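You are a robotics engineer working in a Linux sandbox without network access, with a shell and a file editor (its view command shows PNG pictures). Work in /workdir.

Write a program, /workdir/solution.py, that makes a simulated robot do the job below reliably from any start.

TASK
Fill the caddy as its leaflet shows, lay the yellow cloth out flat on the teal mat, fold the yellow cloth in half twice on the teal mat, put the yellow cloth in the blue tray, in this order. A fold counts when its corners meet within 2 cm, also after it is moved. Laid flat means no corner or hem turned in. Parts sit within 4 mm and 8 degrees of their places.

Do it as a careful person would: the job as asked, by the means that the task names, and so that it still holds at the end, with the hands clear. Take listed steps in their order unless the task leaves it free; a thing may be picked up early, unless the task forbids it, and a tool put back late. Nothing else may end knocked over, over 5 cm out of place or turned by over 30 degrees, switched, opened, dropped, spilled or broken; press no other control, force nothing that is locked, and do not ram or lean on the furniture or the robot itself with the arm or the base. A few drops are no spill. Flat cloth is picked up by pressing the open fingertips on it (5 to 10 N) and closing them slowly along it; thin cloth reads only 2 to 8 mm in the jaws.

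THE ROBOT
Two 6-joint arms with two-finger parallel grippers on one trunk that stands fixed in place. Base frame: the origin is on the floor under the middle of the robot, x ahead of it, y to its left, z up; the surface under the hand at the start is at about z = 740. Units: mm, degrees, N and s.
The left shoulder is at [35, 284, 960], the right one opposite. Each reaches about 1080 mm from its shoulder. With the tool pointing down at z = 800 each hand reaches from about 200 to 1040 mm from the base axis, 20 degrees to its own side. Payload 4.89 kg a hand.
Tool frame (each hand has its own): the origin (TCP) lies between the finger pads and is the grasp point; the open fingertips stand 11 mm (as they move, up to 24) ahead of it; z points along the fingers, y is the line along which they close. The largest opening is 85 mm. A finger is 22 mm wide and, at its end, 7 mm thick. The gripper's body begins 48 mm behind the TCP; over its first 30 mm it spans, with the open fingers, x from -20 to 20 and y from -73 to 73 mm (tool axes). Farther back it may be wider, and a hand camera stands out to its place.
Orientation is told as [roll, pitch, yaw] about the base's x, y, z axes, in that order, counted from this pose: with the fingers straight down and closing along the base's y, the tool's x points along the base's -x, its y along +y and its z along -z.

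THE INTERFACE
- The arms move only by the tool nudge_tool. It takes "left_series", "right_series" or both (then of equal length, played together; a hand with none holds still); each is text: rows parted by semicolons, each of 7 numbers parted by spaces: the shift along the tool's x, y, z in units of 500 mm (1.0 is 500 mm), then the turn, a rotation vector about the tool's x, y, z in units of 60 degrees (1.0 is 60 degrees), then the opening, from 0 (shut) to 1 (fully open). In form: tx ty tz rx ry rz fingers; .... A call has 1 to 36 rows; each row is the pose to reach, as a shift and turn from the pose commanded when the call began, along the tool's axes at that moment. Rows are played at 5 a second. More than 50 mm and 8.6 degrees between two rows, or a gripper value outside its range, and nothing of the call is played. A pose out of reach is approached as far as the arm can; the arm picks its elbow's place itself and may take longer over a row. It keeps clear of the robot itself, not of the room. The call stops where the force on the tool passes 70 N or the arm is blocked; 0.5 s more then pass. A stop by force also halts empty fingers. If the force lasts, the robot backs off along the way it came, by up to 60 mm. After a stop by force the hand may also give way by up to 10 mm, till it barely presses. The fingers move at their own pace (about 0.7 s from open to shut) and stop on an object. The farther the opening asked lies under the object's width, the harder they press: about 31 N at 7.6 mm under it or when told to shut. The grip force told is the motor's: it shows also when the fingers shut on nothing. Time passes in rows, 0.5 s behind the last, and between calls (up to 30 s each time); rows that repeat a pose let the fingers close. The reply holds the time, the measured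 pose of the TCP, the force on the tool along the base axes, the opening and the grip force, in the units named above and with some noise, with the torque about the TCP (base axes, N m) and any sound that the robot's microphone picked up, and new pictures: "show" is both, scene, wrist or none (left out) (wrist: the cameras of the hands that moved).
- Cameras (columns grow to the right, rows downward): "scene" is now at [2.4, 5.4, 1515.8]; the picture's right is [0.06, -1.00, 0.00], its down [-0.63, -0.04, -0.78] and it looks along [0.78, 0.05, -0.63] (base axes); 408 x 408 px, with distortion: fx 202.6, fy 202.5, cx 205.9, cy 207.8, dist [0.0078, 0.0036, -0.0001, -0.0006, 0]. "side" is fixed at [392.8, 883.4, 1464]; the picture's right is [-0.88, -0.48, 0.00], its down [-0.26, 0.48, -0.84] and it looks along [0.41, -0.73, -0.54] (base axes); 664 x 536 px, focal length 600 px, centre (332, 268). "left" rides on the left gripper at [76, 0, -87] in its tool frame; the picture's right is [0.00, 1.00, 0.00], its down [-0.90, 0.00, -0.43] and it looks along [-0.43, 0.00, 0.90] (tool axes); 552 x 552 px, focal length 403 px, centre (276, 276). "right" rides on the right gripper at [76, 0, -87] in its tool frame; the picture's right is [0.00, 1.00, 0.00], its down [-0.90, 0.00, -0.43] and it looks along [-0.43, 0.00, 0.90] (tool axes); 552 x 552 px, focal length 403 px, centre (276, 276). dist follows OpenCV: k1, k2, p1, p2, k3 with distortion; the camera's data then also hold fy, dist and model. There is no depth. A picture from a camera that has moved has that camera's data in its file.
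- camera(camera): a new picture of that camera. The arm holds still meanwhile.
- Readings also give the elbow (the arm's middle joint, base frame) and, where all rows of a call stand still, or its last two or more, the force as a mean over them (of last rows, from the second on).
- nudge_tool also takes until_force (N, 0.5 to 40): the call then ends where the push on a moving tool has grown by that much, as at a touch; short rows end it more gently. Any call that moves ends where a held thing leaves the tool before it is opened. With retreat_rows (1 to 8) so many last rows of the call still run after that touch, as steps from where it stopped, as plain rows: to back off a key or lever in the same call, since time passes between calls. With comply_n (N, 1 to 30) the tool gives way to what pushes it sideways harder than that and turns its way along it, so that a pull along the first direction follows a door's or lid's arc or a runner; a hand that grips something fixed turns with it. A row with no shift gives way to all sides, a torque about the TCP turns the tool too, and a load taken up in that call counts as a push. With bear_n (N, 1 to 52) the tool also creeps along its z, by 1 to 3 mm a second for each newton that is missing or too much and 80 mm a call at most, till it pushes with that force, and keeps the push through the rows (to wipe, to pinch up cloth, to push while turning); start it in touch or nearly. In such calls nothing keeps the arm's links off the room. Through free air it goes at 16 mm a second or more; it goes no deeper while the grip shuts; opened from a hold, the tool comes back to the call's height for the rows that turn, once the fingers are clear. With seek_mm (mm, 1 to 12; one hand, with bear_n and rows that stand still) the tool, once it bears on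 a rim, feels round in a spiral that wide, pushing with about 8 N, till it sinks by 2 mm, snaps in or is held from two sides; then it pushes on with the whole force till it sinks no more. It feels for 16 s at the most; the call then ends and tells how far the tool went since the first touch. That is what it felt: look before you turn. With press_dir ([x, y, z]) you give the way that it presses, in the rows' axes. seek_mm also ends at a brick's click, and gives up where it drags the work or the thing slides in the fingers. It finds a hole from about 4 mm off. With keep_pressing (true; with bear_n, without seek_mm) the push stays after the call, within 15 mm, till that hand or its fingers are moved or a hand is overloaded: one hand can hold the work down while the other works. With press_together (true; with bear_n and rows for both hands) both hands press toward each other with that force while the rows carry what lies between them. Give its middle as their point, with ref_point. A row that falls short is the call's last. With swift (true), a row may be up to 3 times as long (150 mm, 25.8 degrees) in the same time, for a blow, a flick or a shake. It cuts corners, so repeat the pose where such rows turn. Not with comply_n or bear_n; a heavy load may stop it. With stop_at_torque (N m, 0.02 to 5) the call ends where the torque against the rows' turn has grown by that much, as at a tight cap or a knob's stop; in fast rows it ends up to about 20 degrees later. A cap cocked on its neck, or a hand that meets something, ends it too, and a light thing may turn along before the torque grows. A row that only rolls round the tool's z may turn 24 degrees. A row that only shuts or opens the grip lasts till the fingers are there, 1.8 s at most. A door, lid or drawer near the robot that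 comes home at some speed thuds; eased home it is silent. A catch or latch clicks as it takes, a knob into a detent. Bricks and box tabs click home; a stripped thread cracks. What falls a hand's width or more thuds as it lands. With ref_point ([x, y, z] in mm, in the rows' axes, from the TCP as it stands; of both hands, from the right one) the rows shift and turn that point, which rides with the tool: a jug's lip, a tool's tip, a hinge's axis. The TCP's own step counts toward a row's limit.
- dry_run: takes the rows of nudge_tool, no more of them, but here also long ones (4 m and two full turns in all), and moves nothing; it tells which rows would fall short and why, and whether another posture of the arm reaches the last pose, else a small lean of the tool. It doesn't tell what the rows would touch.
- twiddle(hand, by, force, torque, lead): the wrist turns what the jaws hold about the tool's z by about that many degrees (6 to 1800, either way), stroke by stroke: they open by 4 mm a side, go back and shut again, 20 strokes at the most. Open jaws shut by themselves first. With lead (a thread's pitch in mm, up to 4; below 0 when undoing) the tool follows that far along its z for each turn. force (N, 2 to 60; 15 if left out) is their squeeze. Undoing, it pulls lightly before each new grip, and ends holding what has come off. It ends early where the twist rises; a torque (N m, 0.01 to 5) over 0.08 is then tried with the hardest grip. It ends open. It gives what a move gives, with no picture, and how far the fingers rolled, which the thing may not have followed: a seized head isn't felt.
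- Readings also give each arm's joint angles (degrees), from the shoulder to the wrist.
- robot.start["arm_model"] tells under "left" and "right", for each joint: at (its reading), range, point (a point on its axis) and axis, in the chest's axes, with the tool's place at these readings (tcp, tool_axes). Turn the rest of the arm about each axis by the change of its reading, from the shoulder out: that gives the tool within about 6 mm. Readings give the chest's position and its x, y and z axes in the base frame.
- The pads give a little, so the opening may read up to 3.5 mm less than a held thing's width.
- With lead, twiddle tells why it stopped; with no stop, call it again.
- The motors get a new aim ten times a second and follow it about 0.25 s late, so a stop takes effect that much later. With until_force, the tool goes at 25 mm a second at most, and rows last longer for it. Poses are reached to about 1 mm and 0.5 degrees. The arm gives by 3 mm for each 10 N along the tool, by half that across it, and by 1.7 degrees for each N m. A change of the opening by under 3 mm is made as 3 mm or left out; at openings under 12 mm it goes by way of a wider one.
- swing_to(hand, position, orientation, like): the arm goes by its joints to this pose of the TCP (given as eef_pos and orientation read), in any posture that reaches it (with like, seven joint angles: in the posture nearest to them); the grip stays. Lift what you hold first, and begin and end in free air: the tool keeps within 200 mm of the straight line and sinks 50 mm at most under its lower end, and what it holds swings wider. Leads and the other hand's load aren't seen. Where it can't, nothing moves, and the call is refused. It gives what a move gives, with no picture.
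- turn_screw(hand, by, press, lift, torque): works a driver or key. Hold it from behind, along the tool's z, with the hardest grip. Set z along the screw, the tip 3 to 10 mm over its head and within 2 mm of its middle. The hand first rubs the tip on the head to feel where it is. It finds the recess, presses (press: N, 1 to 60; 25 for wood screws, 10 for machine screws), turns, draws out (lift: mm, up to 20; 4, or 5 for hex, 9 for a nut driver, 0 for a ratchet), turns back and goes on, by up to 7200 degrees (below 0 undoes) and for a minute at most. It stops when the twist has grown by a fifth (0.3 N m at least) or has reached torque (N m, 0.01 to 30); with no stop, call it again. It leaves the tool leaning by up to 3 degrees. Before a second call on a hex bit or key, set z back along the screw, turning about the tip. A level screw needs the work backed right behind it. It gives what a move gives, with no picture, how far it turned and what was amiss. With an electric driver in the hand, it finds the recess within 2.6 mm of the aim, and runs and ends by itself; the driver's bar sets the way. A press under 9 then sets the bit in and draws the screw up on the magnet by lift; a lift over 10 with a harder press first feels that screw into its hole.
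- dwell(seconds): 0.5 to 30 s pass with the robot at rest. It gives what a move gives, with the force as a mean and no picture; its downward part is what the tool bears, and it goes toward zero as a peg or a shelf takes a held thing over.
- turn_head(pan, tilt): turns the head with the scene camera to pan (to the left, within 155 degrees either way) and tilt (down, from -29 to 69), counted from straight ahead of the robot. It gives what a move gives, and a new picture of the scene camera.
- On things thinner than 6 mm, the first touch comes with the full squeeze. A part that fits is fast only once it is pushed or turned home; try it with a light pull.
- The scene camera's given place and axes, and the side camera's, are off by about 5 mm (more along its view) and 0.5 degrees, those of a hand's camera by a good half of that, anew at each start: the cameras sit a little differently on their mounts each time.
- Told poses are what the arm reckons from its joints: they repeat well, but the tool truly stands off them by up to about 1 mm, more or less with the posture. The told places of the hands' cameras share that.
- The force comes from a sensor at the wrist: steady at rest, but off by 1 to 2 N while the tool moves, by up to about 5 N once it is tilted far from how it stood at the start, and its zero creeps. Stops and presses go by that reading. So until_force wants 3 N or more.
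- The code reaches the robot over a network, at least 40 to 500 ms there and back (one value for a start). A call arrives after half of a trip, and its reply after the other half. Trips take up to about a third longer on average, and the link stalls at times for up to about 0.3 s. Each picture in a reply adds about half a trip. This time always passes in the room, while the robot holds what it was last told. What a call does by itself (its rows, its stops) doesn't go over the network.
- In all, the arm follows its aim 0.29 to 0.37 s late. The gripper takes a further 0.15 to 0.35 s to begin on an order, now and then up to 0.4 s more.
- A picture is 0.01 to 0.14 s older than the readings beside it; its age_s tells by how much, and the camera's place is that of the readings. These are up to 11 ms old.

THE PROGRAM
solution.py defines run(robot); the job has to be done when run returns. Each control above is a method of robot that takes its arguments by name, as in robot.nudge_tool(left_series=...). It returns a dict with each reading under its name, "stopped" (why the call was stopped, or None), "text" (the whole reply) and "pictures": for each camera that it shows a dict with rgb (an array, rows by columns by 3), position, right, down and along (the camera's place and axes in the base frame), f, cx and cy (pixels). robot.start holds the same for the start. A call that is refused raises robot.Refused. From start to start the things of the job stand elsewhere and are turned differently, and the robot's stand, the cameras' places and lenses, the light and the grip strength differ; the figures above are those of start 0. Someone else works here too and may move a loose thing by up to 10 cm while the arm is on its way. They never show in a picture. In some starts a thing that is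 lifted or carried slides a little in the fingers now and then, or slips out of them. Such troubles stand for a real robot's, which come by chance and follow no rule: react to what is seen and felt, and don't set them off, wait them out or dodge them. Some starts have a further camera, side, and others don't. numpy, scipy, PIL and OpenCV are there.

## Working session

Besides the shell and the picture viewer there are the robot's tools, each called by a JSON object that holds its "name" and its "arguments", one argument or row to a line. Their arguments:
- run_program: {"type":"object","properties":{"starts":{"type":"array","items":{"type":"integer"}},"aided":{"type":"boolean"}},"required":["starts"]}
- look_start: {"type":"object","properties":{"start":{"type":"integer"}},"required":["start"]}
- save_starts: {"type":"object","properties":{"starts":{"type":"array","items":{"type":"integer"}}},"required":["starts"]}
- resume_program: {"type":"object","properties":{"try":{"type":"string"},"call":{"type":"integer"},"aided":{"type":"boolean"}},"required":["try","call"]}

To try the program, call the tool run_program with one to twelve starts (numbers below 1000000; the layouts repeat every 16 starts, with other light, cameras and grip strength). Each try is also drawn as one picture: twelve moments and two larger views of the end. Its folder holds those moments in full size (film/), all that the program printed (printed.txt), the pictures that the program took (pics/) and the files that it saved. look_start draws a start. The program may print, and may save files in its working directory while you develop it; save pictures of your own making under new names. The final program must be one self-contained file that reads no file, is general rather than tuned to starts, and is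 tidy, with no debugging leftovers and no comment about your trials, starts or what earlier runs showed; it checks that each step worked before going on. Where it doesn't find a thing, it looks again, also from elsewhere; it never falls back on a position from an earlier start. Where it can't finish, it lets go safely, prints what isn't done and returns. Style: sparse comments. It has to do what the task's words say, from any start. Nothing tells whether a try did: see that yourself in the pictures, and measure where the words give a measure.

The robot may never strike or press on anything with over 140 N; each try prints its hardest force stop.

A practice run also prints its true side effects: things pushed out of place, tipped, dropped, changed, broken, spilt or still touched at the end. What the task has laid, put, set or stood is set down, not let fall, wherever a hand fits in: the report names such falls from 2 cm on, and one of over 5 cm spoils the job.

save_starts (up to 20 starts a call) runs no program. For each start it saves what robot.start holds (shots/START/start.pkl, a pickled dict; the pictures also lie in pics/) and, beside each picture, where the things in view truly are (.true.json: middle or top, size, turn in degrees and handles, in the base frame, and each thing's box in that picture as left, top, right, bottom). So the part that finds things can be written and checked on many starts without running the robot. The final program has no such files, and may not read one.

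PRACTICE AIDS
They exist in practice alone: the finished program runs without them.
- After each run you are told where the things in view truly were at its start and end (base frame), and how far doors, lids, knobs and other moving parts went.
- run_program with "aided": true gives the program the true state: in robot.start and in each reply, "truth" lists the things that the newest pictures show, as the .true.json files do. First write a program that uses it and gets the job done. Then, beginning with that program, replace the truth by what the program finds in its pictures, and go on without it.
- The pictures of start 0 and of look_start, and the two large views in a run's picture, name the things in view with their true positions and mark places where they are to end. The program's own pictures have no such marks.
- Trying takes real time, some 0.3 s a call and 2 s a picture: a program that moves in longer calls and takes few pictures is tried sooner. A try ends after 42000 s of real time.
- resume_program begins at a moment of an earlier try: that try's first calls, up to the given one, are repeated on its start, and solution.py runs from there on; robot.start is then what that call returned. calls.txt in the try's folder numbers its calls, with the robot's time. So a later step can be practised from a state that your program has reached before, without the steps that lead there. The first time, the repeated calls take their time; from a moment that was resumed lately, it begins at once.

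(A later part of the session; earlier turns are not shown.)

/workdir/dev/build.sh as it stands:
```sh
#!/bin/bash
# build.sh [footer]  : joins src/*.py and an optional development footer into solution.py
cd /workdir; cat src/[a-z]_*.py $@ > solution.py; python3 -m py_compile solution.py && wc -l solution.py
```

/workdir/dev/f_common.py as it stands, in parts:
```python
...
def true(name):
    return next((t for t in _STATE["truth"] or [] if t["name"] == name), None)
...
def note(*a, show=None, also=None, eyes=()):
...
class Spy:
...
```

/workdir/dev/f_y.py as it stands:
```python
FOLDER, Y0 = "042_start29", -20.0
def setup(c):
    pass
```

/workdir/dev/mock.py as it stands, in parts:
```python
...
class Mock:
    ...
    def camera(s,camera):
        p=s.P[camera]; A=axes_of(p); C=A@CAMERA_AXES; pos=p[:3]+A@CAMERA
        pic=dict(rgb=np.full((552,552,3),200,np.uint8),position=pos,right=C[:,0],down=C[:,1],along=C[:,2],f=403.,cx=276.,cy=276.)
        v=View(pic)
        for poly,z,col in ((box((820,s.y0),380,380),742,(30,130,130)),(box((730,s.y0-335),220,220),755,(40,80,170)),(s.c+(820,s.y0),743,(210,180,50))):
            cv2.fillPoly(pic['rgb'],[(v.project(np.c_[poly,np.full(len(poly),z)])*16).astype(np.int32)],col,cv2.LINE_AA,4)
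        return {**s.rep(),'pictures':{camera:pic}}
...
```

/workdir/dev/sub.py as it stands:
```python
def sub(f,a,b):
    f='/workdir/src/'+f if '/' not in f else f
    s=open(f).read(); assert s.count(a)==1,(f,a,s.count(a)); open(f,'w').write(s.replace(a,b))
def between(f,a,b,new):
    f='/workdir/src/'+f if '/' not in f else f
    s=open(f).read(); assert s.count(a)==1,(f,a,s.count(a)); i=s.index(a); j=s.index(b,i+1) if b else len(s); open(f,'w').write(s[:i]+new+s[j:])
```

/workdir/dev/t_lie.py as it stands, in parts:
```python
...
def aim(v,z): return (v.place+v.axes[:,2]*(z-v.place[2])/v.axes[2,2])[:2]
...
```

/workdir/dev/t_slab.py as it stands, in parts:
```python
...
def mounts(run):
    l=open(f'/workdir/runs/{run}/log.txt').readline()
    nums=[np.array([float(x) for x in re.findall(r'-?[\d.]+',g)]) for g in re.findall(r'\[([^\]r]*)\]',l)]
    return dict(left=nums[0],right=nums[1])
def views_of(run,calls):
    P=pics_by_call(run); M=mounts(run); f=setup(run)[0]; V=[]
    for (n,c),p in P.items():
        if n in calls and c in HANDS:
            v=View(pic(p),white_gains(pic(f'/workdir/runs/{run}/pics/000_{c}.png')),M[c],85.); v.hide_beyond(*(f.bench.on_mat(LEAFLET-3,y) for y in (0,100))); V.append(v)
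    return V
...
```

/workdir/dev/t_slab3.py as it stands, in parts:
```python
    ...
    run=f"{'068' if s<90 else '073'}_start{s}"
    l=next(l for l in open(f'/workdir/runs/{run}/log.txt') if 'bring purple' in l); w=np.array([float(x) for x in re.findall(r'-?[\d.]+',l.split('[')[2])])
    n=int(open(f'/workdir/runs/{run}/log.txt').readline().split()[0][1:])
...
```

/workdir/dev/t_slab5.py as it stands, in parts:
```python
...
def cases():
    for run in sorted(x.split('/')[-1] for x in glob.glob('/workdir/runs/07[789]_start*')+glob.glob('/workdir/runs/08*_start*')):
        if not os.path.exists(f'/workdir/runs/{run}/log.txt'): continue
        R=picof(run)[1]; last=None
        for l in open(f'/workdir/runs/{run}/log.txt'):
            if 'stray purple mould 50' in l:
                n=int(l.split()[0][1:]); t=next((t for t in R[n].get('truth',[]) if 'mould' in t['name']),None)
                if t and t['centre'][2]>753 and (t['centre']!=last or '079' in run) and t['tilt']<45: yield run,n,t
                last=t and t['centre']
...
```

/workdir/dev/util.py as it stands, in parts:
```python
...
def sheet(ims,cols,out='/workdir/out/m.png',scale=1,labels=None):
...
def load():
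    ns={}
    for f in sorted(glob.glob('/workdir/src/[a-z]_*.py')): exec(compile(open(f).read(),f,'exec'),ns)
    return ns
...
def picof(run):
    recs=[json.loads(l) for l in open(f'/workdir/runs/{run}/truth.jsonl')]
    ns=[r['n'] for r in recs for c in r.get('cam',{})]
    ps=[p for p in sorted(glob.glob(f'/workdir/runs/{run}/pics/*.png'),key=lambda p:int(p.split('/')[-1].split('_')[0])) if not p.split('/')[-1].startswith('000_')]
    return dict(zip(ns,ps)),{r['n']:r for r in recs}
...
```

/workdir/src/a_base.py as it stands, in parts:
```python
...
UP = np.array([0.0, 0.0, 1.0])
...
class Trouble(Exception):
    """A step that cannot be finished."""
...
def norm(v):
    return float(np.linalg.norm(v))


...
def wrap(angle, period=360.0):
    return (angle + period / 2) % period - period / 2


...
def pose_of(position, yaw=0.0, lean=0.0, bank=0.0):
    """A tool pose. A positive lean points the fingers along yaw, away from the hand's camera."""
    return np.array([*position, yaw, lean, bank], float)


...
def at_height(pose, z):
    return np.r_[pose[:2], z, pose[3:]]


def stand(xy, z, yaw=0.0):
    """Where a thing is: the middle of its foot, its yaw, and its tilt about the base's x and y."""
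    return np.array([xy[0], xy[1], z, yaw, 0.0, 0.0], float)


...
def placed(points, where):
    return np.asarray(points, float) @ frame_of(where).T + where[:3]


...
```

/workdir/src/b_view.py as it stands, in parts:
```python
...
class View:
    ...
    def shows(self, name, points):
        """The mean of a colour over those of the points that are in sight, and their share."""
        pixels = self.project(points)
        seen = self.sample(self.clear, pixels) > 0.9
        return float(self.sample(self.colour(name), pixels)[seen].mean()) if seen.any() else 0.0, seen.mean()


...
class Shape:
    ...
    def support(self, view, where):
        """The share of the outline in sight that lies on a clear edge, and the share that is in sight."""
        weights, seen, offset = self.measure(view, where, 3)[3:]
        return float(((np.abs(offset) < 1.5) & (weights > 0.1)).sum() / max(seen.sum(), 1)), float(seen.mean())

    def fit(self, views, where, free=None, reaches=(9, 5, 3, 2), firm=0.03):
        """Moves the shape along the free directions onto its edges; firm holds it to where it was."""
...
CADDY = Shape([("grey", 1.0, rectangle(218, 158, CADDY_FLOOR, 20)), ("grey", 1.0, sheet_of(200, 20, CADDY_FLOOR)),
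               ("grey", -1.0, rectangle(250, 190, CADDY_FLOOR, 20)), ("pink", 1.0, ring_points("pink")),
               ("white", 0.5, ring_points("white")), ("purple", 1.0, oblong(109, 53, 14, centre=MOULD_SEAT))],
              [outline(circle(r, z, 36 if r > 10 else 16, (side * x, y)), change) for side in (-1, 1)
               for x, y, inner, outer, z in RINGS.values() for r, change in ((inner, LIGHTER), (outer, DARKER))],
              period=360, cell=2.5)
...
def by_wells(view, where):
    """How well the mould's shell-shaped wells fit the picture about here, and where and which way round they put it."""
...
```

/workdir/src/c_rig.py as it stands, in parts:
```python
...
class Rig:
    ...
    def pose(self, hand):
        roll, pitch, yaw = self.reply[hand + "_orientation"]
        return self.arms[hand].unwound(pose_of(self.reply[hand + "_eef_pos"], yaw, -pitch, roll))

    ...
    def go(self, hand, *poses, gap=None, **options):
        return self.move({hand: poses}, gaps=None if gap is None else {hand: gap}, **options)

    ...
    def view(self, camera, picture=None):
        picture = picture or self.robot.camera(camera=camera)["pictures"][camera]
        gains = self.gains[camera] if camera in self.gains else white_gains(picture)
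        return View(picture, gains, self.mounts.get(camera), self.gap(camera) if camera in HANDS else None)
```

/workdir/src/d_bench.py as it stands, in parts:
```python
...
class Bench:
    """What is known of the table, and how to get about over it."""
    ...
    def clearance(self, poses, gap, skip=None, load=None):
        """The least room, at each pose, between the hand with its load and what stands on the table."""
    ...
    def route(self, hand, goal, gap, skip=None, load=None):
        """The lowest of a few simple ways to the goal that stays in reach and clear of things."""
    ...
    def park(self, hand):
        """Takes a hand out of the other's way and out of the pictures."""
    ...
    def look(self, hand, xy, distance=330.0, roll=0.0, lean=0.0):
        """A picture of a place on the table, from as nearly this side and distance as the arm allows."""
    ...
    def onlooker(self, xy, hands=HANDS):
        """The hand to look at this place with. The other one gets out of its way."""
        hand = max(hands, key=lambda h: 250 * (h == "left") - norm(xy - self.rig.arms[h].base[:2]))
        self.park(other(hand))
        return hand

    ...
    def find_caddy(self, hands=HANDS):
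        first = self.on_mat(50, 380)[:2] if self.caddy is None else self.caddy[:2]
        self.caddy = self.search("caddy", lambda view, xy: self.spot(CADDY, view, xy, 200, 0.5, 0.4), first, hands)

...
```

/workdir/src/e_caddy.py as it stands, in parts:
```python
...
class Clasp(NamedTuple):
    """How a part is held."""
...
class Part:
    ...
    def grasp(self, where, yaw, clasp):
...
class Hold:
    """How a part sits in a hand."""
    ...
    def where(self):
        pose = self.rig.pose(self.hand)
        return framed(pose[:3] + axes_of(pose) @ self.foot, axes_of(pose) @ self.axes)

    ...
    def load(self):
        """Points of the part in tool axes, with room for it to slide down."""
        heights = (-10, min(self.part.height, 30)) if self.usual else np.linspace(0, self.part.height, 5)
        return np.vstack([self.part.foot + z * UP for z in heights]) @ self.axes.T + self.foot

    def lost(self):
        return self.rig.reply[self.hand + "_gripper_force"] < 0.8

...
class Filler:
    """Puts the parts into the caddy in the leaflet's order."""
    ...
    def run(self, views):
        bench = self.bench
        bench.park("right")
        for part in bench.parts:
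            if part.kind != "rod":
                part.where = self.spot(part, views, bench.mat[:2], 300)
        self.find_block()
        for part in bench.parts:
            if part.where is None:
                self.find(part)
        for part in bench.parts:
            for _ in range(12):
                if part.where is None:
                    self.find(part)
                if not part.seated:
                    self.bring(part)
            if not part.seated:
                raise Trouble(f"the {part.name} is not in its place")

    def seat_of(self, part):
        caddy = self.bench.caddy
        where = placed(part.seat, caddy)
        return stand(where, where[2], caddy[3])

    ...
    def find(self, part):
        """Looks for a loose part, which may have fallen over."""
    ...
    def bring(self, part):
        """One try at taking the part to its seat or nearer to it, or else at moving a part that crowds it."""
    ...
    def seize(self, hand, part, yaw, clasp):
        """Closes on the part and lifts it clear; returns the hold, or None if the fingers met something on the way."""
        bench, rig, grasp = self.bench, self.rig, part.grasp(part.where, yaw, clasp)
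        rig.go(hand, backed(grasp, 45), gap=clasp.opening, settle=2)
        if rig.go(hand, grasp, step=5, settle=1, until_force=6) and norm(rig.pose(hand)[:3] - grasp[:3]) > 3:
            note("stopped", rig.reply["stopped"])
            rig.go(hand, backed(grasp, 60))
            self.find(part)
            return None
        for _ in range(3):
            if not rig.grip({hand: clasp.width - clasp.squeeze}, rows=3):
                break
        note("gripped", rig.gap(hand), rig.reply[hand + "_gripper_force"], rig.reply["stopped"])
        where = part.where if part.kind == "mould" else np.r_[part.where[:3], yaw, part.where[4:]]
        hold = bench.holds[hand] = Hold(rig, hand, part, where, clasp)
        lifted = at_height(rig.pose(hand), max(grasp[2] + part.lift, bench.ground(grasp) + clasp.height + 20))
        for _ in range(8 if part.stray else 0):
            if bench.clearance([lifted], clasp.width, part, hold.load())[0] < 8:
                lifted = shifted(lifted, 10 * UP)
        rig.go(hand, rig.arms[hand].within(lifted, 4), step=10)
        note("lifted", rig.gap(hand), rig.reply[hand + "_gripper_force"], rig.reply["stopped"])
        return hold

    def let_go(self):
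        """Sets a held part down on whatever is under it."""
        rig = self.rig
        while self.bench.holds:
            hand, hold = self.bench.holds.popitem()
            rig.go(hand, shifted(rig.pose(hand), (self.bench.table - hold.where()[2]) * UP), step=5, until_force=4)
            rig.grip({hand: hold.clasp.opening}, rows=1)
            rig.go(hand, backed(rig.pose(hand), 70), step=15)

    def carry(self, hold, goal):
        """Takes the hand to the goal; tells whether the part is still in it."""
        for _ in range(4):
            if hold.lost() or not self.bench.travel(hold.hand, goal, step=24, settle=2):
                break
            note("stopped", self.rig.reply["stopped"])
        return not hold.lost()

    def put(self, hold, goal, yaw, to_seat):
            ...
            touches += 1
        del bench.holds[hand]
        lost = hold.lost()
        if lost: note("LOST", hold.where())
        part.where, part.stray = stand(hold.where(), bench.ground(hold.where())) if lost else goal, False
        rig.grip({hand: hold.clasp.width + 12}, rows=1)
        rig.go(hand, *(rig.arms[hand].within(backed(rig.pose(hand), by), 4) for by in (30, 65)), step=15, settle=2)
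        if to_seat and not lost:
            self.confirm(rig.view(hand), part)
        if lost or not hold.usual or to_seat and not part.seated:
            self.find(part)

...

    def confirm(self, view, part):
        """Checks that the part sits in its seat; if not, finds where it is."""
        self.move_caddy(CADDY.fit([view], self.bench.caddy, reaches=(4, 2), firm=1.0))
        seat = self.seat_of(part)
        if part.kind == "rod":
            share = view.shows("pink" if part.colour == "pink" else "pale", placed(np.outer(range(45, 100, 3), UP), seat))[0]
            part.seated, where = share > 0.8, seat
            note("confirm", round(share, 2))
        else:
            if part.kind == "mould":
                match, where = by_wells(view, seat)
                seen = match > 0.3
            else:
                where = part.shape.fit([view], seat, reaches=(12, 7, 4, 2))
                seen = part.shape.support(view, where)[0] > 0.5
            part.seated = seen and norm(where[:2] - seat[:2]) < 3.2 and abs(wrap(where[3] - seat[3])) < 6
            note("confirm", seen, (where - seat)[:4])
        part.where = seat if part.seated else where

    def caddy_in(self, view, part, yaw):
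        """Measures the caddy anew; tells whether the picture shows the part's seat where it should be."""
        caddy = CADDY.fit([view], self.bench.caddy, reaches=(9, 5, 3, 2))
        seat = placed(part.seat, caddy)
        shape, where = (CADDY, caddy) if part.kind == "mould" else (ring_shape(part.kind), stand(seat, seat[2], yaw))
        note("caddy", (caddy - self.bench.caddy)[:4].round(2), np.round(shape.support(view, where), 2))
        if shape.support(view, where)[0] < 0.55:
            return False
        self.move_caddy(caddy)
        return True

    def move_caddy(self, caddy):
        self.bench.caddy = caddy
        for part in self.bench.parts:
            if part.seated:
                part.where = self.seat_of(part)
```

```bash
cd /workdir/dev; head -1 ../runs/080_start4/log.txt; head -1 ../runs/080_start10/log.txt; sed -n 478,483p ../runs/080_start4/calls.txt | tr '\n' ';'; python3 - <<'E'
import re
S={}
for s in (4,10):
    l=open(f'/workdir/runs/080_start{s}/log.txt').readline()
    nums=[[float(x) for x in re.findall(r'-?[\d.]+',g)] for g in re.findall(r'\[([^\]r]*)\]',l)]
    S[s]=nums
open('f_lane.py','w').write(f'''_S = {S}
def run(robot):
    try:
        bench = Bench(Spy(robot)); f = Filler(bench); s = 4 if _WHICH == 4 else 10
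        l, r, bench.mat, bench.caddy, bench.tray = map(np.array, _S[s][:5])
        bench.rig.mounts.update(left=l, right=r); bench.table = bench.caddy[2]; bench.edge = -240.
        bench.block = stand((671, 300), 740, -85) if s == 4 else stand((676, 311), 740, -75)
        for p in bench.parts[:6]: p.seated = True
        f.move_caddy(bench.caddy); p = bench.parts[6]; p.where = f.seat_of(p); f.find(p)
        for _ in range(6):
            if not p.seated: f.bring(p)
        bench.park("left"); note("DONE", p.seated)
    except Exception:
        note(_tb.format_exc()); print(_tb.format_exc()[-300:])
_WHICH = 4
''')
E
cd ..; dev/build.sh dev/f_common.py dev/f_lane.py
```

```text
[24 58s 37r] {'left': [-0 , -0.1, 0.6, 1.4, 0.5, -1.7], 'right': [0.1, 0.3, 0.1, -0 , 2.7, -7 ]} [820.5 0.7 740.8 0.1 0 0 ] [876.9 396.8 740.8 329.1 0 0 ] [730.3 -334.6 740.8 0.1 0 0 ] -240.5 | 
[24 63s 40r] {'left': [0.1, 0.1, 0.1, -0.1, -0.6, 1.7], 'right': [-0.3, -0 , -0.4, 0.7, -0.3, -3.1]} [820 0.7 740.5 0.1 0 0 ] [912.3 379.7 740.5 262.6 0 0 ] [729.8 -334.4 740.5 0 0 0 ] -241.5 | 
478 1199.3 s nudge_tool;479 1201.6 s nudge_tool;480 1203.9 s nudge_tool;481 1208.5 s nudge_tool;482 1210.2 s nudge_tool;483 1212.5 s nudge_tool;2430 solution.py
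```

{"name": "resume_program", "arguments": {
  "try": "080_start4",
  "call": 500,
  "aided": true
}}

```text
start 4: the program ran to its end; ended at 1414 s after 60 calls; force stops 0; side effects: none; picture: runs/081_start4/film.png
truly, at the start (base frame, mm): pouring caddy middle [876.0, 397.0, 762.0], turned -30.0 degrees; three-well mould middle [870.0, 27.0, 750.0], turned 90.0 degrees; pink silicone cup middle [750.0, 107.0, 773.0], turned -6.0 degrees; pink mica pot middle [736.0, -65.0, 762.0], turned 111.0 degrees; pink stirring rod middle [673.0, 272.0, 800.0], turned 5.0 degrees; white silicone cup middle [656.0, 150.0, 773.0], turned -59.0 degrees; white mica pot middle [900.0, 182.0, 762.0], turned 57.0 degrees; white stirring rod middle [669.0, 328.0, 800.0], turned 5.0 degrees; yellow cloth middle [992.0, -373.0, 761.0], its own corners [[938.0, -397.0, 747.0], [1024.0, -474.0, 755.0], [1074.0, -416.0, 786.0], [963.0, -240.0, 741.0]], 25% lying open; teal mat top [820.0, 0.0, 742.0], turned -90.0 degrees; pour tray top [730.0, -335.0, 744.0], turned -90.0 degrees; rod block middle [671.0, 300.0, 757.0], turned -85.0 degrees; blue tray middle [730.0, -335.0, 751.0], turned -90.0 degrees
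truly, at the end (base frame, mm): pouring caddy middle [876.0, 397.0, 762.0], turned -30.0 degrees; three-well mould middle [852.0, 356.0, 760.0], turned -30.0 degrees; pink silicone cup middle [830.0, 472.0, 783.0], turned -78.0 degrees; pink mica pot middle [779.0, 399.0, 772.0], turned 59.0 degrees; pink stirring rod middle [881.0, 452.0, 807.0], turned 172.0 degrees; white silicone cup middle [965.0, 393.0, 783.0], turned -45.0 degrees; white mica pot middle [927.0, 312.0, 772.0], turned -86.0 degrees; white stirring rod middle [922.0, 428.0, 807.0], turned 127.0 degrees; yellow cloth middle [992.0, -373.0, 761.0], its own corners [[938.0, -397.0, 747.0], [1024.0, -474.0, 755.0], [1074.0, -416.0, 786.0], [963.0, -240.0, 741.0]], 25% lying open; teal mat top [820.0, 0.0, 742.0], turned -90.0 degrees; pour tray top [730.0, -335.0, 744.0], turned -90.0 degrees; rod block middle [671.0, 300.0, 757.0], turned -85.0 degrees; blue tray middle [730.0, -335.0, 751.0], turned -90.0 degrees
```

```bash
cd /workdir; sed -i 's/^_WHICH = 4/_WHICH = 10/' dev/f_lane.py; dev/build.sh dev/f_common.py dev/f_lane.py
```

```text
2430 solution.py
```

{"name": "resume_program", "arguments": {
  "try": "080_start10",
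  "call": 416,
  "aided": true
}}

```text
start 10: the program ran to its end; ended at 1361 s after 64 calls; force stops 0; side effects: none; picture: runs/082_start10/film.png
truly, at the start (base frame, mm): pouring caddy middle [911.0, 379.0, 762.0], turned -98.0 degrees; three-well mould middle [624.0, -85.0, 750.0], turned -128.0 degrees; pink silicone cup middle [897.0, -70.0, 773.0], turned -158.0 degrees; pink mica pot middle [830.0, 149.0, 762.0], turned 12.0 degrees; pink stirring rod middle [684.0, 283.0, 800.0], turned 15.0 degrees; white silicone cup middle [740.0, -137.0, 773.0], turned -103.0 degrees; white mica pot middle [758.0, -47.0, 762.0], turned -63.0 degrees; white stirring rod middle [669.0, 338.0, 800.0], turned 15.0 degrees; yellow cloth middle [938.0, -380.0, 765.0], its own corners [[866.0, -401.0, 742.0], [942.0, -492.0, 746.0], [889.0, -453.0, 769.0], [926.0, -274.0, 741.0]], 21% lying open; teal mat top [820.0, 0.0, 742.0], turned -90.0 degrees; pour tray top [730.0, -335.0, 744.0], turned -90.0 degrees; rod block middle [676.0, 311.0, 757.0], turned -75.0 degrees; blue tray middle [730.0, -335.0, 751.0], turned -90.0 degrees
truly, at the end (base frame, mm): pouring caddy middle [912.0, 379.0, 762.0], turned -98.0 degrees; three-well mould middle [865.0, 385.0, 760.0], turned -98.0 degrees; pink silicone cup middle [963.0, 450.0, 783.0], turned 19.0 degrees; pink mica pot middle [876.0, 470.0, 772.0], turned 116.0 degrees; pink stirring rod middle [965.0, 396.0, 807.0], turned 57.0 degrees; white silicone cup middle [943.0, 295.0, 783.0], turned -46.0 degrees; white mica pot middle [840.0, 217.0, 760.0], turned 128.0 degrees; white stirring rod middle [958.0, 349.0, 807.0], turned 80.0 degrees; yellow cloth middle [938.0, -380.0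, 765.0], its own corners [[866.0, -401.0, 742.0], [942.0, -492.0, 746.0], [889.0, -453.0, 769.0], [926.0, -274.0, 741.0]], 21% lying open; teal mat top [820.0, 0.0, 742.0], turned -90.0 degrees; pour tray top [730.0, -335.0, 744.0], turned -90.0 degrees; rod block middle [676.0, 311.0, 757.0], turned -75.0 degrees; blue tray middle [730.0, -335.0, 751.0], turned -90.0 degrees
```

```bash
cd /workdir; f(){ sed -E 's/ [0-9]+s [0-9]+r\]/]/; s/purple mould //; s/\.0\b//g' | cut -c1-150; }; cat runs/082_start10/log.txt | f; cd dev; python3 - <<'E'
from util import *
P,R=picof('082_start10'); last=None
for n,r in R.items():
    t=[t['centre'] for t in r.get('truth') or [] if t['name']=='white mica pot']
    if 17<n<64 and r['name']!='camera': print(n,np.round(r['left_eef_pos']),np.round(r['left_orientation']),r['left_wrist_force'],t)
    elif t and t!=last: print(n,t)
    last=t or last
E
```

```text
[11] stray pink rod 190 [965 397.1] 0.9 [943.6 400.5 758.9] [86 50 -2] | 
[17] stray pink rod 50 [943.6 400.5] 0.77 [943.1 400.1 758.1] [87 50 3] | 
[17] found pink rod True [990.8 427.5 757 -150.1 44.9 -78 ] | 
[17] bring pink rod left False (9, 7, 77, 10, 0, -90, 0, 6) 40 360 [990.8 427.5 757 -150.1 44.9 -78 ] | 
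[21] gripped 9.1 4.4 None | 
[22] lifted 9.1 20.2 None | 
[24] carried 8.8 20 | 
[26] down [-0 -0 0.9] [-0.4 -0.4 0.2] | 
[27] seek [0.4 -3.1 1.1] None | 
[40] stray pink rod 190 [690 -9.5] 0.95 [689.9 -16 747.4] [100 -2 -1] | 
[46] stray pink rod 50 [689.9 -16 ] 0.95 [690.9 -16 747.6] [100 -2 -1] | 
[46] found pink rod True [745.8 -17 747 179 -1.5 -90 ] | 
[46] bring pink rod left True (9, 7, 92, 10, 0, 43, 0, 19) 179 283 [745.8 -17 747 179 -1.5 -90 ] | 
[51] gripped 8.8 15.4 None | 
[52] lifted 8.8 15.1 None | 
[54] carried 8.8 15.2 | 
[54] hold 0.66 [0 0.4 1.8 0 0 -0.2] | 
[54] caddy [-0.5 -0.9 0 -0.2] [0.5 1 ] | 
[54] CADDY MOVED | 
[58] carried 8.8 15.7 | 
[58] hold 0.66 [0 0.2 1.7 0 0 -0.1] | 
[58] caddy [-0.3 -0.2 0 -0.1] [0.5 1 ] | 
[60] down [0.4 0 -0.9] [-0.5 -0.9 0.6] | 
[63] confirm 1 | 
[64] DONE True | 
2 [[854.0, 300.0, 772.0]]
18 [918. 399. 838.] [-10.   0.  30.] [-0.3, -0.5, -0.6] []
19 [919. 397. 824.] [-10.   0.  30.] [-0.6, -0.2, -0.5] []
20 [923. 391. 779.] [-10.  -0.  30.] [-0.7, -0.1, -0.1] []
21 [923. 392. 779.] [-9.  0. 30.] [-1.6, 1.8, 0.5] []
22 [923. 391. 849.] [-9.  0. 30.] [-0.6, -0.4, -0.7] []
23 [667.  -8. 795.] [ 0.  0. -1.] [-0.9, -0.2, -0.9] []
24 [[840.0, 217.0, 760.0]]
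25 [669. -10. 775.] [1. 0. 0.] [-0.5, -0.3, -0.3] []
26 [668. -10. 770.] [ 1. -0.  0.] [-0.4, -0.4, 0.2] []
27 [669. -13. 770.] [ 1.  0. -1.] [1.0, -0.4, 5.3] []
28 [668. -13. 770.] [ 1.  0. -1.] [-0.5, 0.0, -0.6] []
29 [668. -13. 832.] [ 1.  0. -0.] [-0.6, -0.3, -1.1] []
30 [641. 309. 989.] [-0.  0.  2.] [-0.5, -0.3, -0.3] []
32 [655.   6. 989.] [  0.   0. -24.] [-0.8, -0.3, -0.2] []
34 [659.   5. 979.] [ -0.  -0. -24.] [-0.6, -0.4, -0.3] []
36 [688. -44. 980.] [ 0.  0. 86.] [-0.8, 0.0, -0.3] []
38 [707.  -0. 979.] [  0.   0. -75.] [-0.7, -0.6, -0.4] []
39 [713.  15. 980.] [   0.    0. -134.] [-0.8, -0.2, -0.5] []
41 [695.  -6. 914.] [   0.   -0. -115.] [-0.4, -0.4, -0.1] []
43 [679. -15. 914.] [ 0. -0. -5.] [-0.3, -0.5, -0.3] []
45 [692. -27. 914.] [  0.  -0. 105.] [-0.5, 0.1, -0.5] []
47 [643. -20. 855.] [  0.  26. -54.] [0.4, -0.6, -0.5] []
48 [602. -15. 809.] [ -0.  48. 179.] [0.2, 1.1, -0.6] []
49 [614. -14. 798.] [  0.  47. 179.] [-0.3, 1.3, -0.7] []
50 [646. -15. 767.] [  0.  47. 179.] [-0.4, 1.3, -0.4] []
51 [646. -15. 767.] [ -0.  47. 178.] [-0.1, 1.3, -0.3] []
52 [646. -16. 855.] [ -0.  47. 178.] [-0.3, 1.0, -0.9] []
53 [962. 406. 906.] [  0. -43. -78.] [-0.7, -0.5, 0.1] []
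55 [875. 375. 989.] [ 0. -0.  7.] [0.0, -0.1, -0.8] []
57 [963. 404. 906.] [ -0. -43. -78.] [-0.7, -0.5, -0.3] []
59 [961. 416. 888.] [  0. -43. -78.] [-0.5, -0.5, 0.0] []
60 [961. 416. 851.] [  0. -43. -78.] [-0.5, -0.9, 0.6] []
61 [961. 416. 851.] [  0. -43. -78.] [-0.4, -0.5, -0.1] []
62 [951. 460. 898.] [  0. -43. -78.] [-0.5, -0.7, -0.7] []
```

```bash
cd /workdir/dev; ls ../runs/082_start10/film; sed -n '430,445p' ../runs/082_start10/calls.txt | tr '\n' ';'; head -30 ../runs/082_start10/calls.txt | tail -14 | tr '\n' ';'; python3 - <<'E'
from util import *
import glob
P,R=picof('082_start10')
F=sorted(glob.glob('/workdir/runs/082_start10/film/*.png'))
print(Image.open(F[0]).size)
sheet([P[17],P[24]],2)
E
python3 - <<'E'
from t_plan import *
s=10; run=f'080_start{s}'; f,b,p=bench(s,6); b0=setup(run)[0].bench; b.caddy,b.mat,b.table=b0.caddy,b0.mat,b0.table; f.move_caddy(b.caddy)
p.where=np.array([990.8,427.5,757,-150.1,44.9,-78]); p.stray=True; cl=Clasp(9,7,77,10,0,-90,0,6)
g=p.grasp(p.where,40,cl); print(g); b.rig.pose=lambda h:g; H=Hold(b.rig,'left',p,np.r_[p.where[:3],40,p.where[4:]],cl); L=H.load(); print(L.min(0),L.max(0))
st=at_height(g,849); b.rig.pose=lambda h:st
path=b.route('left',pose_of((667,-8,795),-1),9,p,L); print(path)
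for a,c in zip([st]+path,path): print(b.clearance(np.linspace(a,c,30),9,p,L).round())
E
```

```text
00_0s.png
01_43s.png
02_80s.png
03_148s.png
04_230s.png
05_325s.png
06_459s.png
07_634s.png
08_829s.png
09_1026s.png
10_1202s.png
11_1361s.png
430 1184.7 s nudge_tool;431 1185.2 s camera;432 1190.1 s nudge_tool;433 1190.6 s camera;434 1201.8 s nudge_tool;435 1203.5 s nudge_tool;436 1206.8 s nudge_tool;437 1218.4 s nudge_tool;438 1221.3 s nudge_tool;439 1227.4 s nudge_tool;440 1228.0 s camera;441 1230.3 s nudge_tool;442 1232.3 s nudge_tool;443 1250.0 s nudge_tool;444 1252.1 s nudge_tool;445 1254.8 s nudge_tool;17 43.8 s camera;18 49.5 s nudge_tool;19 53.6 s nudge_tool;20 54.0 s camera;21 58.5 s nudge_tool;22 59.0 s camera;23 63.4 s nudge_tool;24 64.0 s camera;25 66.6 s nudge_tool;26 69.7 s nudge_tool;27 70.2 s camera;28 74.5 s nudge_tool;29 75.0 s camera;30 77.1 s nudge_tool;(640, 400)
[923.2 390.6 779.   29.9   0.  -10.1]
[-77.   -4.9  17. ] [33.   4.9 27. ]
[array([799.9, 300.5, 835.5,  22.2,   0. ,  -7.6]), array([677.2, 118. , 808.5,   6.7,   0. ,  -2.5]), array([667.,  -8., 795.,  -1.,   0.,   0.])]
[ 9.  8.  8.  8.  9. 11. 14. 17. 21. 25. 24. 24. 23. 23. 22. 22. 21. 21. 20. 20. 19. 19. 19. 18. 18. 17. 17. 16. 16. 15.]
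[15. 14. 13. 12. 11. 11. 10.  9.  9. 16. 24. 32. 37. 42. 44. 48. 50. 52. 57. 60. 60. 65. 70. 69. 74. 78. 78. 77. 81. 87.]
[ 87.  89.  89.  94.  98. 103. 107. 107. 107. 107. 106. 106. 105. 105. 105. 104. 104. 103. 103. 103. 102. 102. 101. 101. 101. 100. 100.  99.  99.  98.]
```

View /workdir/out/m.png

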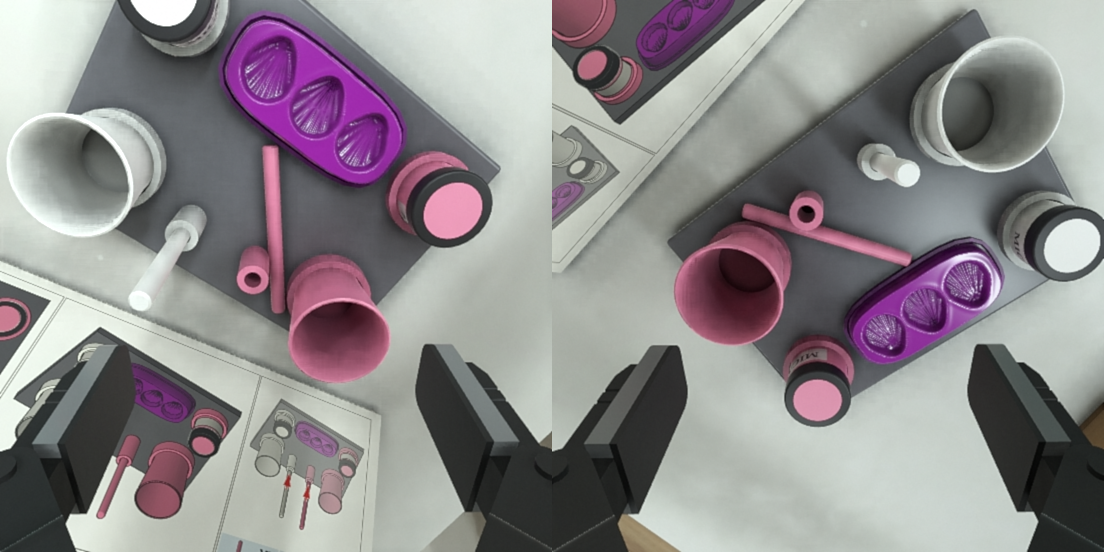

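```bash
cd /workdir/dev; python3 - <<'E'
from util import *
import glob
ps=sorted(glob.glob('/workdir/runs/082_start10/pics/*.png'),key=lambda p:int(p.split('/')[-1].split('_')[0]))
print([p.split('/')[-1][:-4] for p in ps])
P,R=picof('082_start10'); ns=[r['n'] for r in R.values() for c in r.get('cam',{})]; print(ns)
M=dict(zip(ns[::-1],ps[::-1])); sheet([M[24],M[31]],2)
E
```

```text
['472_left', '474_left', '476_left', '478_left', '480_left', '483_left', '485_left', '487_left', '489_left', '497_left', '504_left', '506_left', '508_left', '511_left', '514_left', '516_left', '518_left', '520_left', '528_left', '531_left', '533_left', '538_left']
[2, 4, 6, 8, 11, 13, 15, 17, 24, 31, 33, 35, 37, 40, 42, 44, 46, 54, 56, 58, 63]
```

View /workdir/out/m.png

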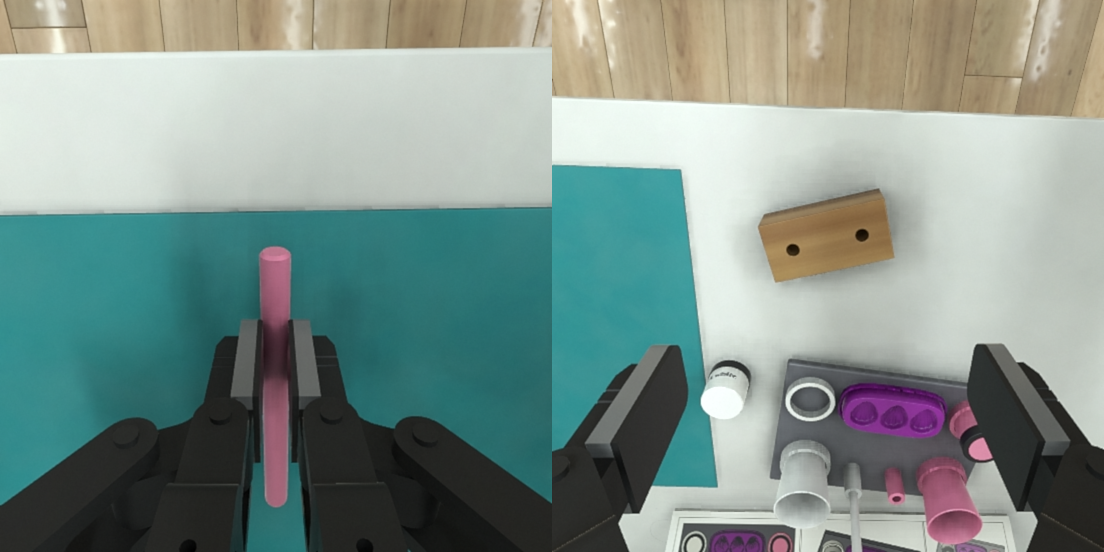

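```bash
cd /workdir; sed -n '/^class Rig/,$p' src/c_rig.py; cat > dev/f_x.py <<'E'
def _look(rig, tag):
    rig.robot.camera(camera="scene"); t = true("white mica pot"); note("POT", tag, rig.pose("left").round(), t and t["centre"])
_seize = Filler.seize
def _s(self, *a):
    _look(self.rig, "before"); r = _seize(self, *a); _look(self.rig, "lifted"); return r
Filler.seize = _s
def _c(self, hold, goal):
    rig = self.rig; path = [rig.pose("left")] + self.bench.route("left", goal, 9, hold.part, hold.load()); note(path)
    for p in np.vstack([np.linspace(a, b, 5)[1:] for a, b in zip(path, path[1:])]):
        rig.go("left", p, step=24); _look(rig, "way")
    raise Trouble("end")
Filler.carry = _c
E
dev/build.sh dev/f_common.py dev/f_x.py dev/f_lane.py
```

```text
class Rig:
    """Moves the hands through poses given in the base frame."""

    def __init__(self, robot):
        self.robot = robot
        self.reply = robot.start
        self.arms = {hand: Arm(robot.start, hand) for hand in HANDS}
        self.gaps = {hand: min(WIDE, self.gap(hand)) for hand in HANDS}
        self.mounts = {}
        self.gains = {name: white_gains(picture) for name, picture in robot.start["pictures"].items()}

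    def pose(self, hand):
        roll, pitch, yaw = self.reply[hand + "_orientation"]
        return self.arms[hand].unwound(pose_of(self.reply[hand + "_eef_pos"], yaw, -pitch, roll))

    def gap(self, hand):
        return float(self.reply[hand + "_finger_gap"])

    def force(self, hand):
        return np.array(self.reply[hand + "_wrist_force"], float)

    def play(self, rows, **options):
        """Plays rows of (pose, gap) for one hand or both; returns why the robot stopped, if it did."""
        total, done = len(next(iter(rows.values()))), 0
        while done < total:
            origin = {hand: self.pose(hand) for hand in rows}
            count = min(36, total - done)
            while count > 1 and any(norm(r[done + count - 1][0][3:] - origin[h][3:]) > 165 for h, r in rows.items()):
                count -= 1
            series = {}
            for hand, own in rows.items():
                axes = axes_of(origin[hand])
                lines = []
                for pose, gap in own[done:done + count]:
                    shift = axes.T @ (pose[:3] - origin[hand][:3]) / 500
                    rotation = Rotation.from_matrix(axes.T @ axes_of(pose)).as_rotvec(degrees=True) / 60
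                    lines.append(" ".join(f"{v:.5f}" for v in (*shift, *rotation, np.clip(gap / WIDE, 0, 1))))
                    self.gaps[hand] = gap
                series[hand + "_series"] = ";".join(lines)
            try:
                self.reply = self.robot.nudge_tool(**series, **options)
            except self.robot.Refused as refusal:
                return str(refusal)
            done += count
            if self.reply["stopped"]:
                return self.reply["stopped"]
            if "bear_n" not in options and any(norm(self.pose(h)[:3] - r[done - 1][0][:3]) > 14 for h, r in rows.items()):
                return SHORT
        return None

    def move(self, paths, step=36.0, gaps=None, settle=1, **options):
        """Moves through the poses of each hand's path, leg by leg, the hands keeping time."""
        here = {hand: self.pose(hand) for hand in paths}
        rows = {hand: [] for hand in paths}
        gaps = {**self.gaps, **(gaps or {})}
        for leg in zip(*paths.values()):
            goal = {hand: self.arms[hand].unwound(pose) for hand, pose in zip(paths, leg)}
            n = int(max(max(norm(goal[h][:3] - here[h][:3]) / step,
                            np.abs(goal[h][3:] - here[h][3:]).sum() / 7.5) for h in paths)) + 1
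            for hand in paths:
                between = [self.arms[hand].within(p, 4) for p in np.linspace(here[hand], goal[hand], n + 1)[1:-1]]
                rows[hand] += [(p, gaps[hand]) for p in between + [goal[hand]]]
            here = goal
        return self.play({hand: r + r[-1:] * settle for hand, r in rows.items()}, **options)

    def go(self, hand, *poses, gap=None, **options):
        return self.move({hand: poses}, gaps=None if gap is None else {hand: gap}, **options)

    def grip(self, gaps, rows=3, **options):
        """Takes the fingers evenly to these openings while the hands stand still."""
        return self.play({hand: [(self.pose(hand), g) for g in np.r_[np.linspace(self.gaps[hand], gap, rows + 1)[1:], gap]]
                          for hand, gap in gaps.items()}, **options)

    def view(self, camera, picture=None):
        picture = picture or self.robot.camera(camera=camera)["pictures"][camera]
        gains = self.gains[camera] if camera in self.gains else white_gains(picture)
        return View(picture, gains, self.mounts.get(camera), self.gap(camera) if camera in HANDS else None)

2442 solution.py
```

{"name": "resume_program", "arguments": {
  "try": "080_start10",
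  "call": 416,
  "aided": true
}}

```text
start 10: the program ran to its end; ended at 1251 s after 48 calls; force stops 0; side effects: pour rod pink is still touched; picture: runs/083_start10/film.png
truly, at the start (base frame, mm): pouring caddy middle [911.0, 379.0, 762.0], turned -98.0 degrees; three-well mould middle [624.0, -85.0, 750.0], turned -128.0 degrees; pink silicone cup middle [897.0, -70.0, 773.0], turned -158.0 degrees; pink mica pot middle [830.0, 149.0, 762.0], turned 12.0 degrees; pink stirring rod middle [684.0, 283.0, 800.0], turned 15.0 degrees; white silicone cup middle [740.0, -137.0, 773.0], turned -103.0 degrees; white mica pot middle [758.0, -47.0, 762.0], turned -63.0 degrees; white stirring rod middle [669.0, 338.0, 800.0], turned 15.0 degrees; yellow cloth middle [938.0, -380.0, 765.0], its own corners [[866.0, -401.0, 742.0], [942.0, -492.0, 746.0], [889.0, -453.0, 769.0], [926.0, -274.0, 741.0]], 21% lying open; teal mat top [820.0, 0.0, 742.0], turned -90.0 degrees; pour tray top [730.0, -335.0, 744.0], turned -90.0 degrees; rod block middle [676.0, 311.0, 757.0], turned -75.0 degrees; blue tray middle [730.0, -335.0, 751.0], turned -90.0 degrees
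truly, at the end (base frame, mm): pouring caddy middle [912.0, 379.0, 762.0], turned -98.0 degrees; three-well mould middle [865.0, 385.0, 760.0], turned -98.0 degrees; pink silicone cup middle [963.0, 450.0, 783.0], turned 19.0 degrees; pink mica pot middle [876.0, 470.0, 772.0], turned 116.0 degrees; pink stirring rod middle [690.0, -10.0, 771.0], turned 96.0 degrees; white silicone cup middle [943.0, 295.0, 783.0], turned -46.0 degrees; white mica pot middle [846.0, 217.0, 760.0], turned 124.0 degrees; white stirring rod middle [958.0, 349.0, 807.0], turned 81.0 degrees; yellow cloth middle [938.0, -380.0, 765.0], its own corners [[866.0, -401.0, 742.0], [942.0, -492.0, 746.0], [889.0, -453.0, 769.0], [926.0, -274.0, 741.0]], 21% lying open; pour tray top [730.0, -335.0, 744.0], turned -90.0 degrees; rod block middle [676.0, 311.0, 757.0], turned -75.0 degrees; blue tray middle [730.0, -335.0, 751.0], turned -90.0 degrees
^^^^^^^^^^^^^^^^^^^^^^^^^^^^^^
  File "solution.py", line 1452, in put
    if not self.carry(hold, shifted(hold.pose_for(goal, yaw), aside)):
           ~~~~~~~~~~^^^^^^^^^^^^^^^^^^^^^^^^^^^^^^^^^^^^^^^^^^^^^^^^
  File "solution.py", line 2426, in _c
    raise Trouble("end")
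<run_path>.Trouble: end
```

```bash
cd /workdir; grep -v "File\|^ " runs/083_start10/log.txt | cut -c1-220 | head -30
```

```text
[11 1172s 21r] stray pink rod 190 [965 397.1] 0.89 [943.4 400.5 758.2] [87 50 -2] | 
[17 1190s 33r] stray pink rod 50 [943.4 400.5] 0.77 [943.7 400.4 757.6] [-87 -50 -1] | 
[17 1190s 33r] found pink rod True [991.3 427.9 757 -150 45 -78 ] | 
[17 1190s 36r] bring pink rod left False (9.0, 7.0, 77.0, 10.0, 0.0, -90, 0.0, 6) 40 360 [991.3 427.9 757 -150 45 -78 ] | 
[19 1201s 41r] POT before [918 400 838 30 0 -10] [854.0, 300.0, 772.0] | 
[22 1218s 57r] gripped 9.1 4.3 None | 
[23 1221s 61r] lifted 8.8 20.5 None | 
[24 1221s 61r] POT lifted [924 392 849 30 -0 -10] [854.0, 300.0, 772.0] | 
[24 1221s 61r] [[924 , 391.5, 849.4, 29.8, -0.3, -9.9], [800.8, 300.7, 835.5, 22.3, -0.3, -7.3], [678.1, 117 , 807.7, 7.3, -0.2, -2 ], [668 , -9.8, 793.8, -0.2, -0.1, 0.6]] | 
[26 1224s 64r] POT way [893 369 845 28 -0 -9] [854.0, 300.0, 772.0] | 
[28 1226s 66r] POT way [862 346 842 26 -0 -9] [854.0, 300.0, 772.0] | 
[30 1228s 68r] POT way [832 324 839 24 -0 -8] [854.0, 300.0, 772.0] | 
[32 1230s 71r] POT way [801 300 836 22 -0 -7] [856.0, 296.0, 776.0] | 
[34 1233s 74r] POT way [770 256 829 18 -0 -6] [845.0, 271.0, 780.0] | 
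[36 1236s 77r] POT way [740 209 820 15 -0 -5] [846.0, 217.0, 760.0] | 
[38 1238s 80r] POT way [709 162 815 11 -0 -3] [846.0, 217.0, 760.0] | 
[40 1241s 82r] POT way [678 117 807 7 -0 -2] [846.0, 217.0, 760.0] | 
[42 1243s 84r] POT way [675 85 804 5 -0 -1] [846.0, 217.0, 760.0] | 
[44 1246s 87r] POT way [673 54 801 4 0 -1] [846.0, 217.0, 760.0] | 
[46 1248s 89r] POT way [671 22 797 2 -1 0] [846.0, 217.0, 760.0] | 
[48 1250s 91r] POT way [667 -10 794 -0 0 1] [846.0, 217.0, 760.0] | 
[48 1250s 91r] Traceback (most recent call last):
<run_path>.Trouble: end
```

```bash
cd /workdir/dev; python3 - <<'E'
from sub import *
between('e_caddy.py','''        """Points of the part in tool axes, with room for it to slide down."""''','''    def lost(self):''','''        """Points of the part in tool axes, with room for it to slide down or droop."""
        heights = (-10, min(self.part.height, 30)) if self.usual else np.linspace(0, self.part.height, 5)
        points = np.vstack([self.part.foot + z * UP for z in heights]) @ self.axes.T + self.foot
        return points if self.usual else np.vstack([points, points + (0, 0, 28)])

''')
between('e_caddy.py','''    def confirm(self, view, part):''','''    def caddy_in(self''','''    def confirm(self, view, parts):
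        """Which of these parts the picture shows in their seats."""
        self.move_caddy(CADDY.fit([view], self.bench.caddy, reaches=(4, 2), firm=1.0))
        for part in parts:
            seat = self.seat_of(part)
            if part.kind == "rod":
                stem = placed(np.outer(range(45, 100, 3), UP), seat)
                seen, where = view.shows("pink" if part.colour == "pink" else "pale", stem)[0] > 0.8, seat
            elif part.kind == "mould":
                match, where = by_wells(view, seat)
                seen = match > 0.3
            else:
                where = part.shape.fit([view], seat, reaches=(12, 7, 4, 2))
                seen = part.shape.support(view, where)[0] > 0.5
            part.seated = seen and norm(where[:2] - seat[:2]) < 3.2 and abs(wrap(where[3] - seat[3])) < 6
            note("confirm", part.name, seen, (where - seat)[:4])
            part.where = seat if part.seated else where

''')
sub('e_caddy.py','"""Which of these parts the picture shows in their seats."""','"""Notes which of these parts the picture shows in their seats."""')
sub('e_caddy.py','self.confirm(rig.view(hand), part)','self.confirm(rig.view(hand), [part])')
E
cat > t_rev.py <<'E'
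from t_slab import *
import collections,os
C=collections.Counter()
for run in sorted(x.split('/')[-1] for x in glob.glob('/workdir/runs/079_start*')+glob.glob('/workdir/runs/080_start*')+glob.glob('/workdir/runs/07[0-2]_start*')):
    if not os.path.exists(f'/workdir/runs/{run}/log.txt') or 'left' not in open(f'/workdir/runs/{run}/log.txt').readline(): continue
    R=picof(run)[1]; f=setup(run)[0]; b=f.bench; c0=b.caddy.copy(); ns=[n for n,r in R.items() if 'left' in r.get('cam',{}) and r['left_eef_pos'][2]>960 and n>30] if 'left_eef_pos' in R[3] else [n for n,r in R.items() if 'left' in r.get('cam',{}) and n>30 and R[n-1].get('left_eef_pos',[0,0,0])[2]>960]
    out=''
    for n in ns:
        T={t['name']:t for t in R[n].get('truth') or []}
        if 'pouring caddy' not in T or norm(c0[:2]-T['pouring caddy']['centre'][:2])>3: continue
        v=views_of(run,[n])[0]
        if norm(aim(v,760)[:2]-c0[:2])>75: continue
        b.caddy=c0.copy(); f.confirm(v,b.parts); 
        for k,p in enumerate(b.parts):
            t=next((t for m,t in T.items() if (m.startswith(p.colour) or p.kind=='mould') and p.kind in m and 'block' not in m),None)
            s=f.seat_of(p); tr=bool(t and norm(s[:2]-t['centre'][:2])<4 and abs(t['centre'][2]-s[2]-p.height/2)<2.5)
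            C[k,tr,bool(p.seated)]+=1
            if tr!=p.seated: out+=f" {n}:{k}{'-' if tr else '+'}"
    print(run,out[:200])
for k in range(7): print(k,'seated: seen',C[k,True,True],'missed',C[k,True,False],'| empty: ok',C[k,False,False],'false',C[k,False,True])
E
timeout 560 python3 t_rev.py 2>&1 | grep -v ^confirm | tail -30
```

```text
079_start1  66:5+ 68:1+ 68:5+ 73:5+ 83:5+ 88:5+ 104:5+ 338:6+ 340:6+ 342:5+
079_start14  40:5+ 42:5+ 76:5+ 78:5+ 201:5+ 250:5+ 250:6+ 252:5+ 252:6+ 254:5+ 257:5+ 275:5+ 278:5+ 299:5+ 317:5+ 320:5+ 366:2- 366:5+ 366:6+ 437:2- 437:6+
079_start4  167:5+ 548:5+ 620:5+ 622:5+ 624:5+ 627:5+
079_start8  38:0+ 38:5+ 40:0+ 40:5+ 42:5+ 45:5+ 53:0+ 53:5+ 55:0+ 55:5+ 57:5+ 60:5+ 72:5+ 75:5+ 107:5+ 176:0+ 176:5+ 178:0+ 178:5+ 183:5+ 247:0+ 247:5+ 249:0+ 249:5+ 306:5+ 321:0+ 321:1- 321:5+ 328:5+ 330:5+ 332
080_start10  38:5+ 40:5+ 42:5+ 45:5+ 122:5+ 162:5+ 286:4- 286:5+ 288:4- 288:5+ 407:6+ 410:6+ 428:6+ 431:6+ 449:6+ 452:6+ 470:6+ 473:6+ 491:6+ 494:6+ 512:6+ 515:6+ 533:6+ 536:6+ 554:6+ 557:6+ 575:6+ 578:6+ 596:6+ 
080_start11  143:0- 143:6+ 145:6+ 150:4+ 150:5+ 184:5+ 187:5+ 316:5+ 318:5+ 434:3- 434:5+ 484:5+ 484:6+ 486:5+ 486:6+ 553:6+ 555:6+
080_start13  40:0+ 40:5+ 42:0+ 42:5+ 47:0+ 47:5+ 76:5+ 78:5+ 159:5+ 246:5+
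080_start4  266:5+ 268:5+ 418:5+ 420:5+ 422:5+ 425:5+
0 seated: seen 144 missed 1 | empty: ok 22 false 12
1 seated: seen 135 missed 1 | empty: ok 42 false 1
2 seated: seen 135 missed 2 | empty: ok 42 false 0
3 seated: seen 114 missed 1 | empty: ok 64 false 0
4 seated: seen 116 missed 2 | empty: ok 60 false 1
5 seated: seen 85 missed 0 | empty: ok 15 false 79
6 seated: seen 0 missed 0 | empty: ok 147 false 32
```

```bash
cd /workdir/dev; python3 - <<'E'
from sub import *
between('e_caddy.py','''        for part in bench.parts:
            for _ in range(12):''','''    def seat_of(self''','''        for _ in range(3):
            for part in bench.parts:
                self.seat(part)
            if self.review():
                return
        raise Trouble("the parts do not stay in their places")

    def seat(self, part):
        for _ in range(12):
            if part.where is None:
                self.find(part)
            if not part.seated:
                self.bring(part)
        if not part.seated:
            raise Trouble(f"the {part.name} is not in its place")

    def review(self):
        """Tells whether the parts in the shallow seats are still there. Those that are not are looked for."""
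        bench = self.bench
        doubtful = [part for part in bench.parts if part.kind != "rod"]
        for roll in (0, 110, -110):
            self.confirm(bench.look(bench.onlooker(bench.caddy[:2]), bench.caddy[:2], roll=roll), doubtful)
            doubtful = [part for part in doubtful if not part.seated]
            if not doubtful:
                return True
            bench.find_caddy()
        for part in doubtful:
            self.find(part)
        return False

''')
E
cat > f_x.py <<'E'
E
python3 - <<'E'
s=open('/workdir/dev/f_lane.py').read()
s=s[:s.index("        for p in bench.parts[:6]")]+'''        for p in bench.parts: p.seated = True
        f.move_caddy(bench.caddy); note("REVIEW", f.review())
        for p in bench.parts: f.seat(p)
        note("REVIEW", f.review()); p = bench.parts[1]
'''+s[s.index('        bench.park("left"); note("DONE"'):]
open('/workdir/dev/f_y.py','w').write(s)
E
cd ..; dev/build.sh dev/f_common.py dev/f_lane.py; wc -l runs/082_start10/calls.txt
```

```text
2451 solution.py
480 runs/082_start10/calls.txt
```

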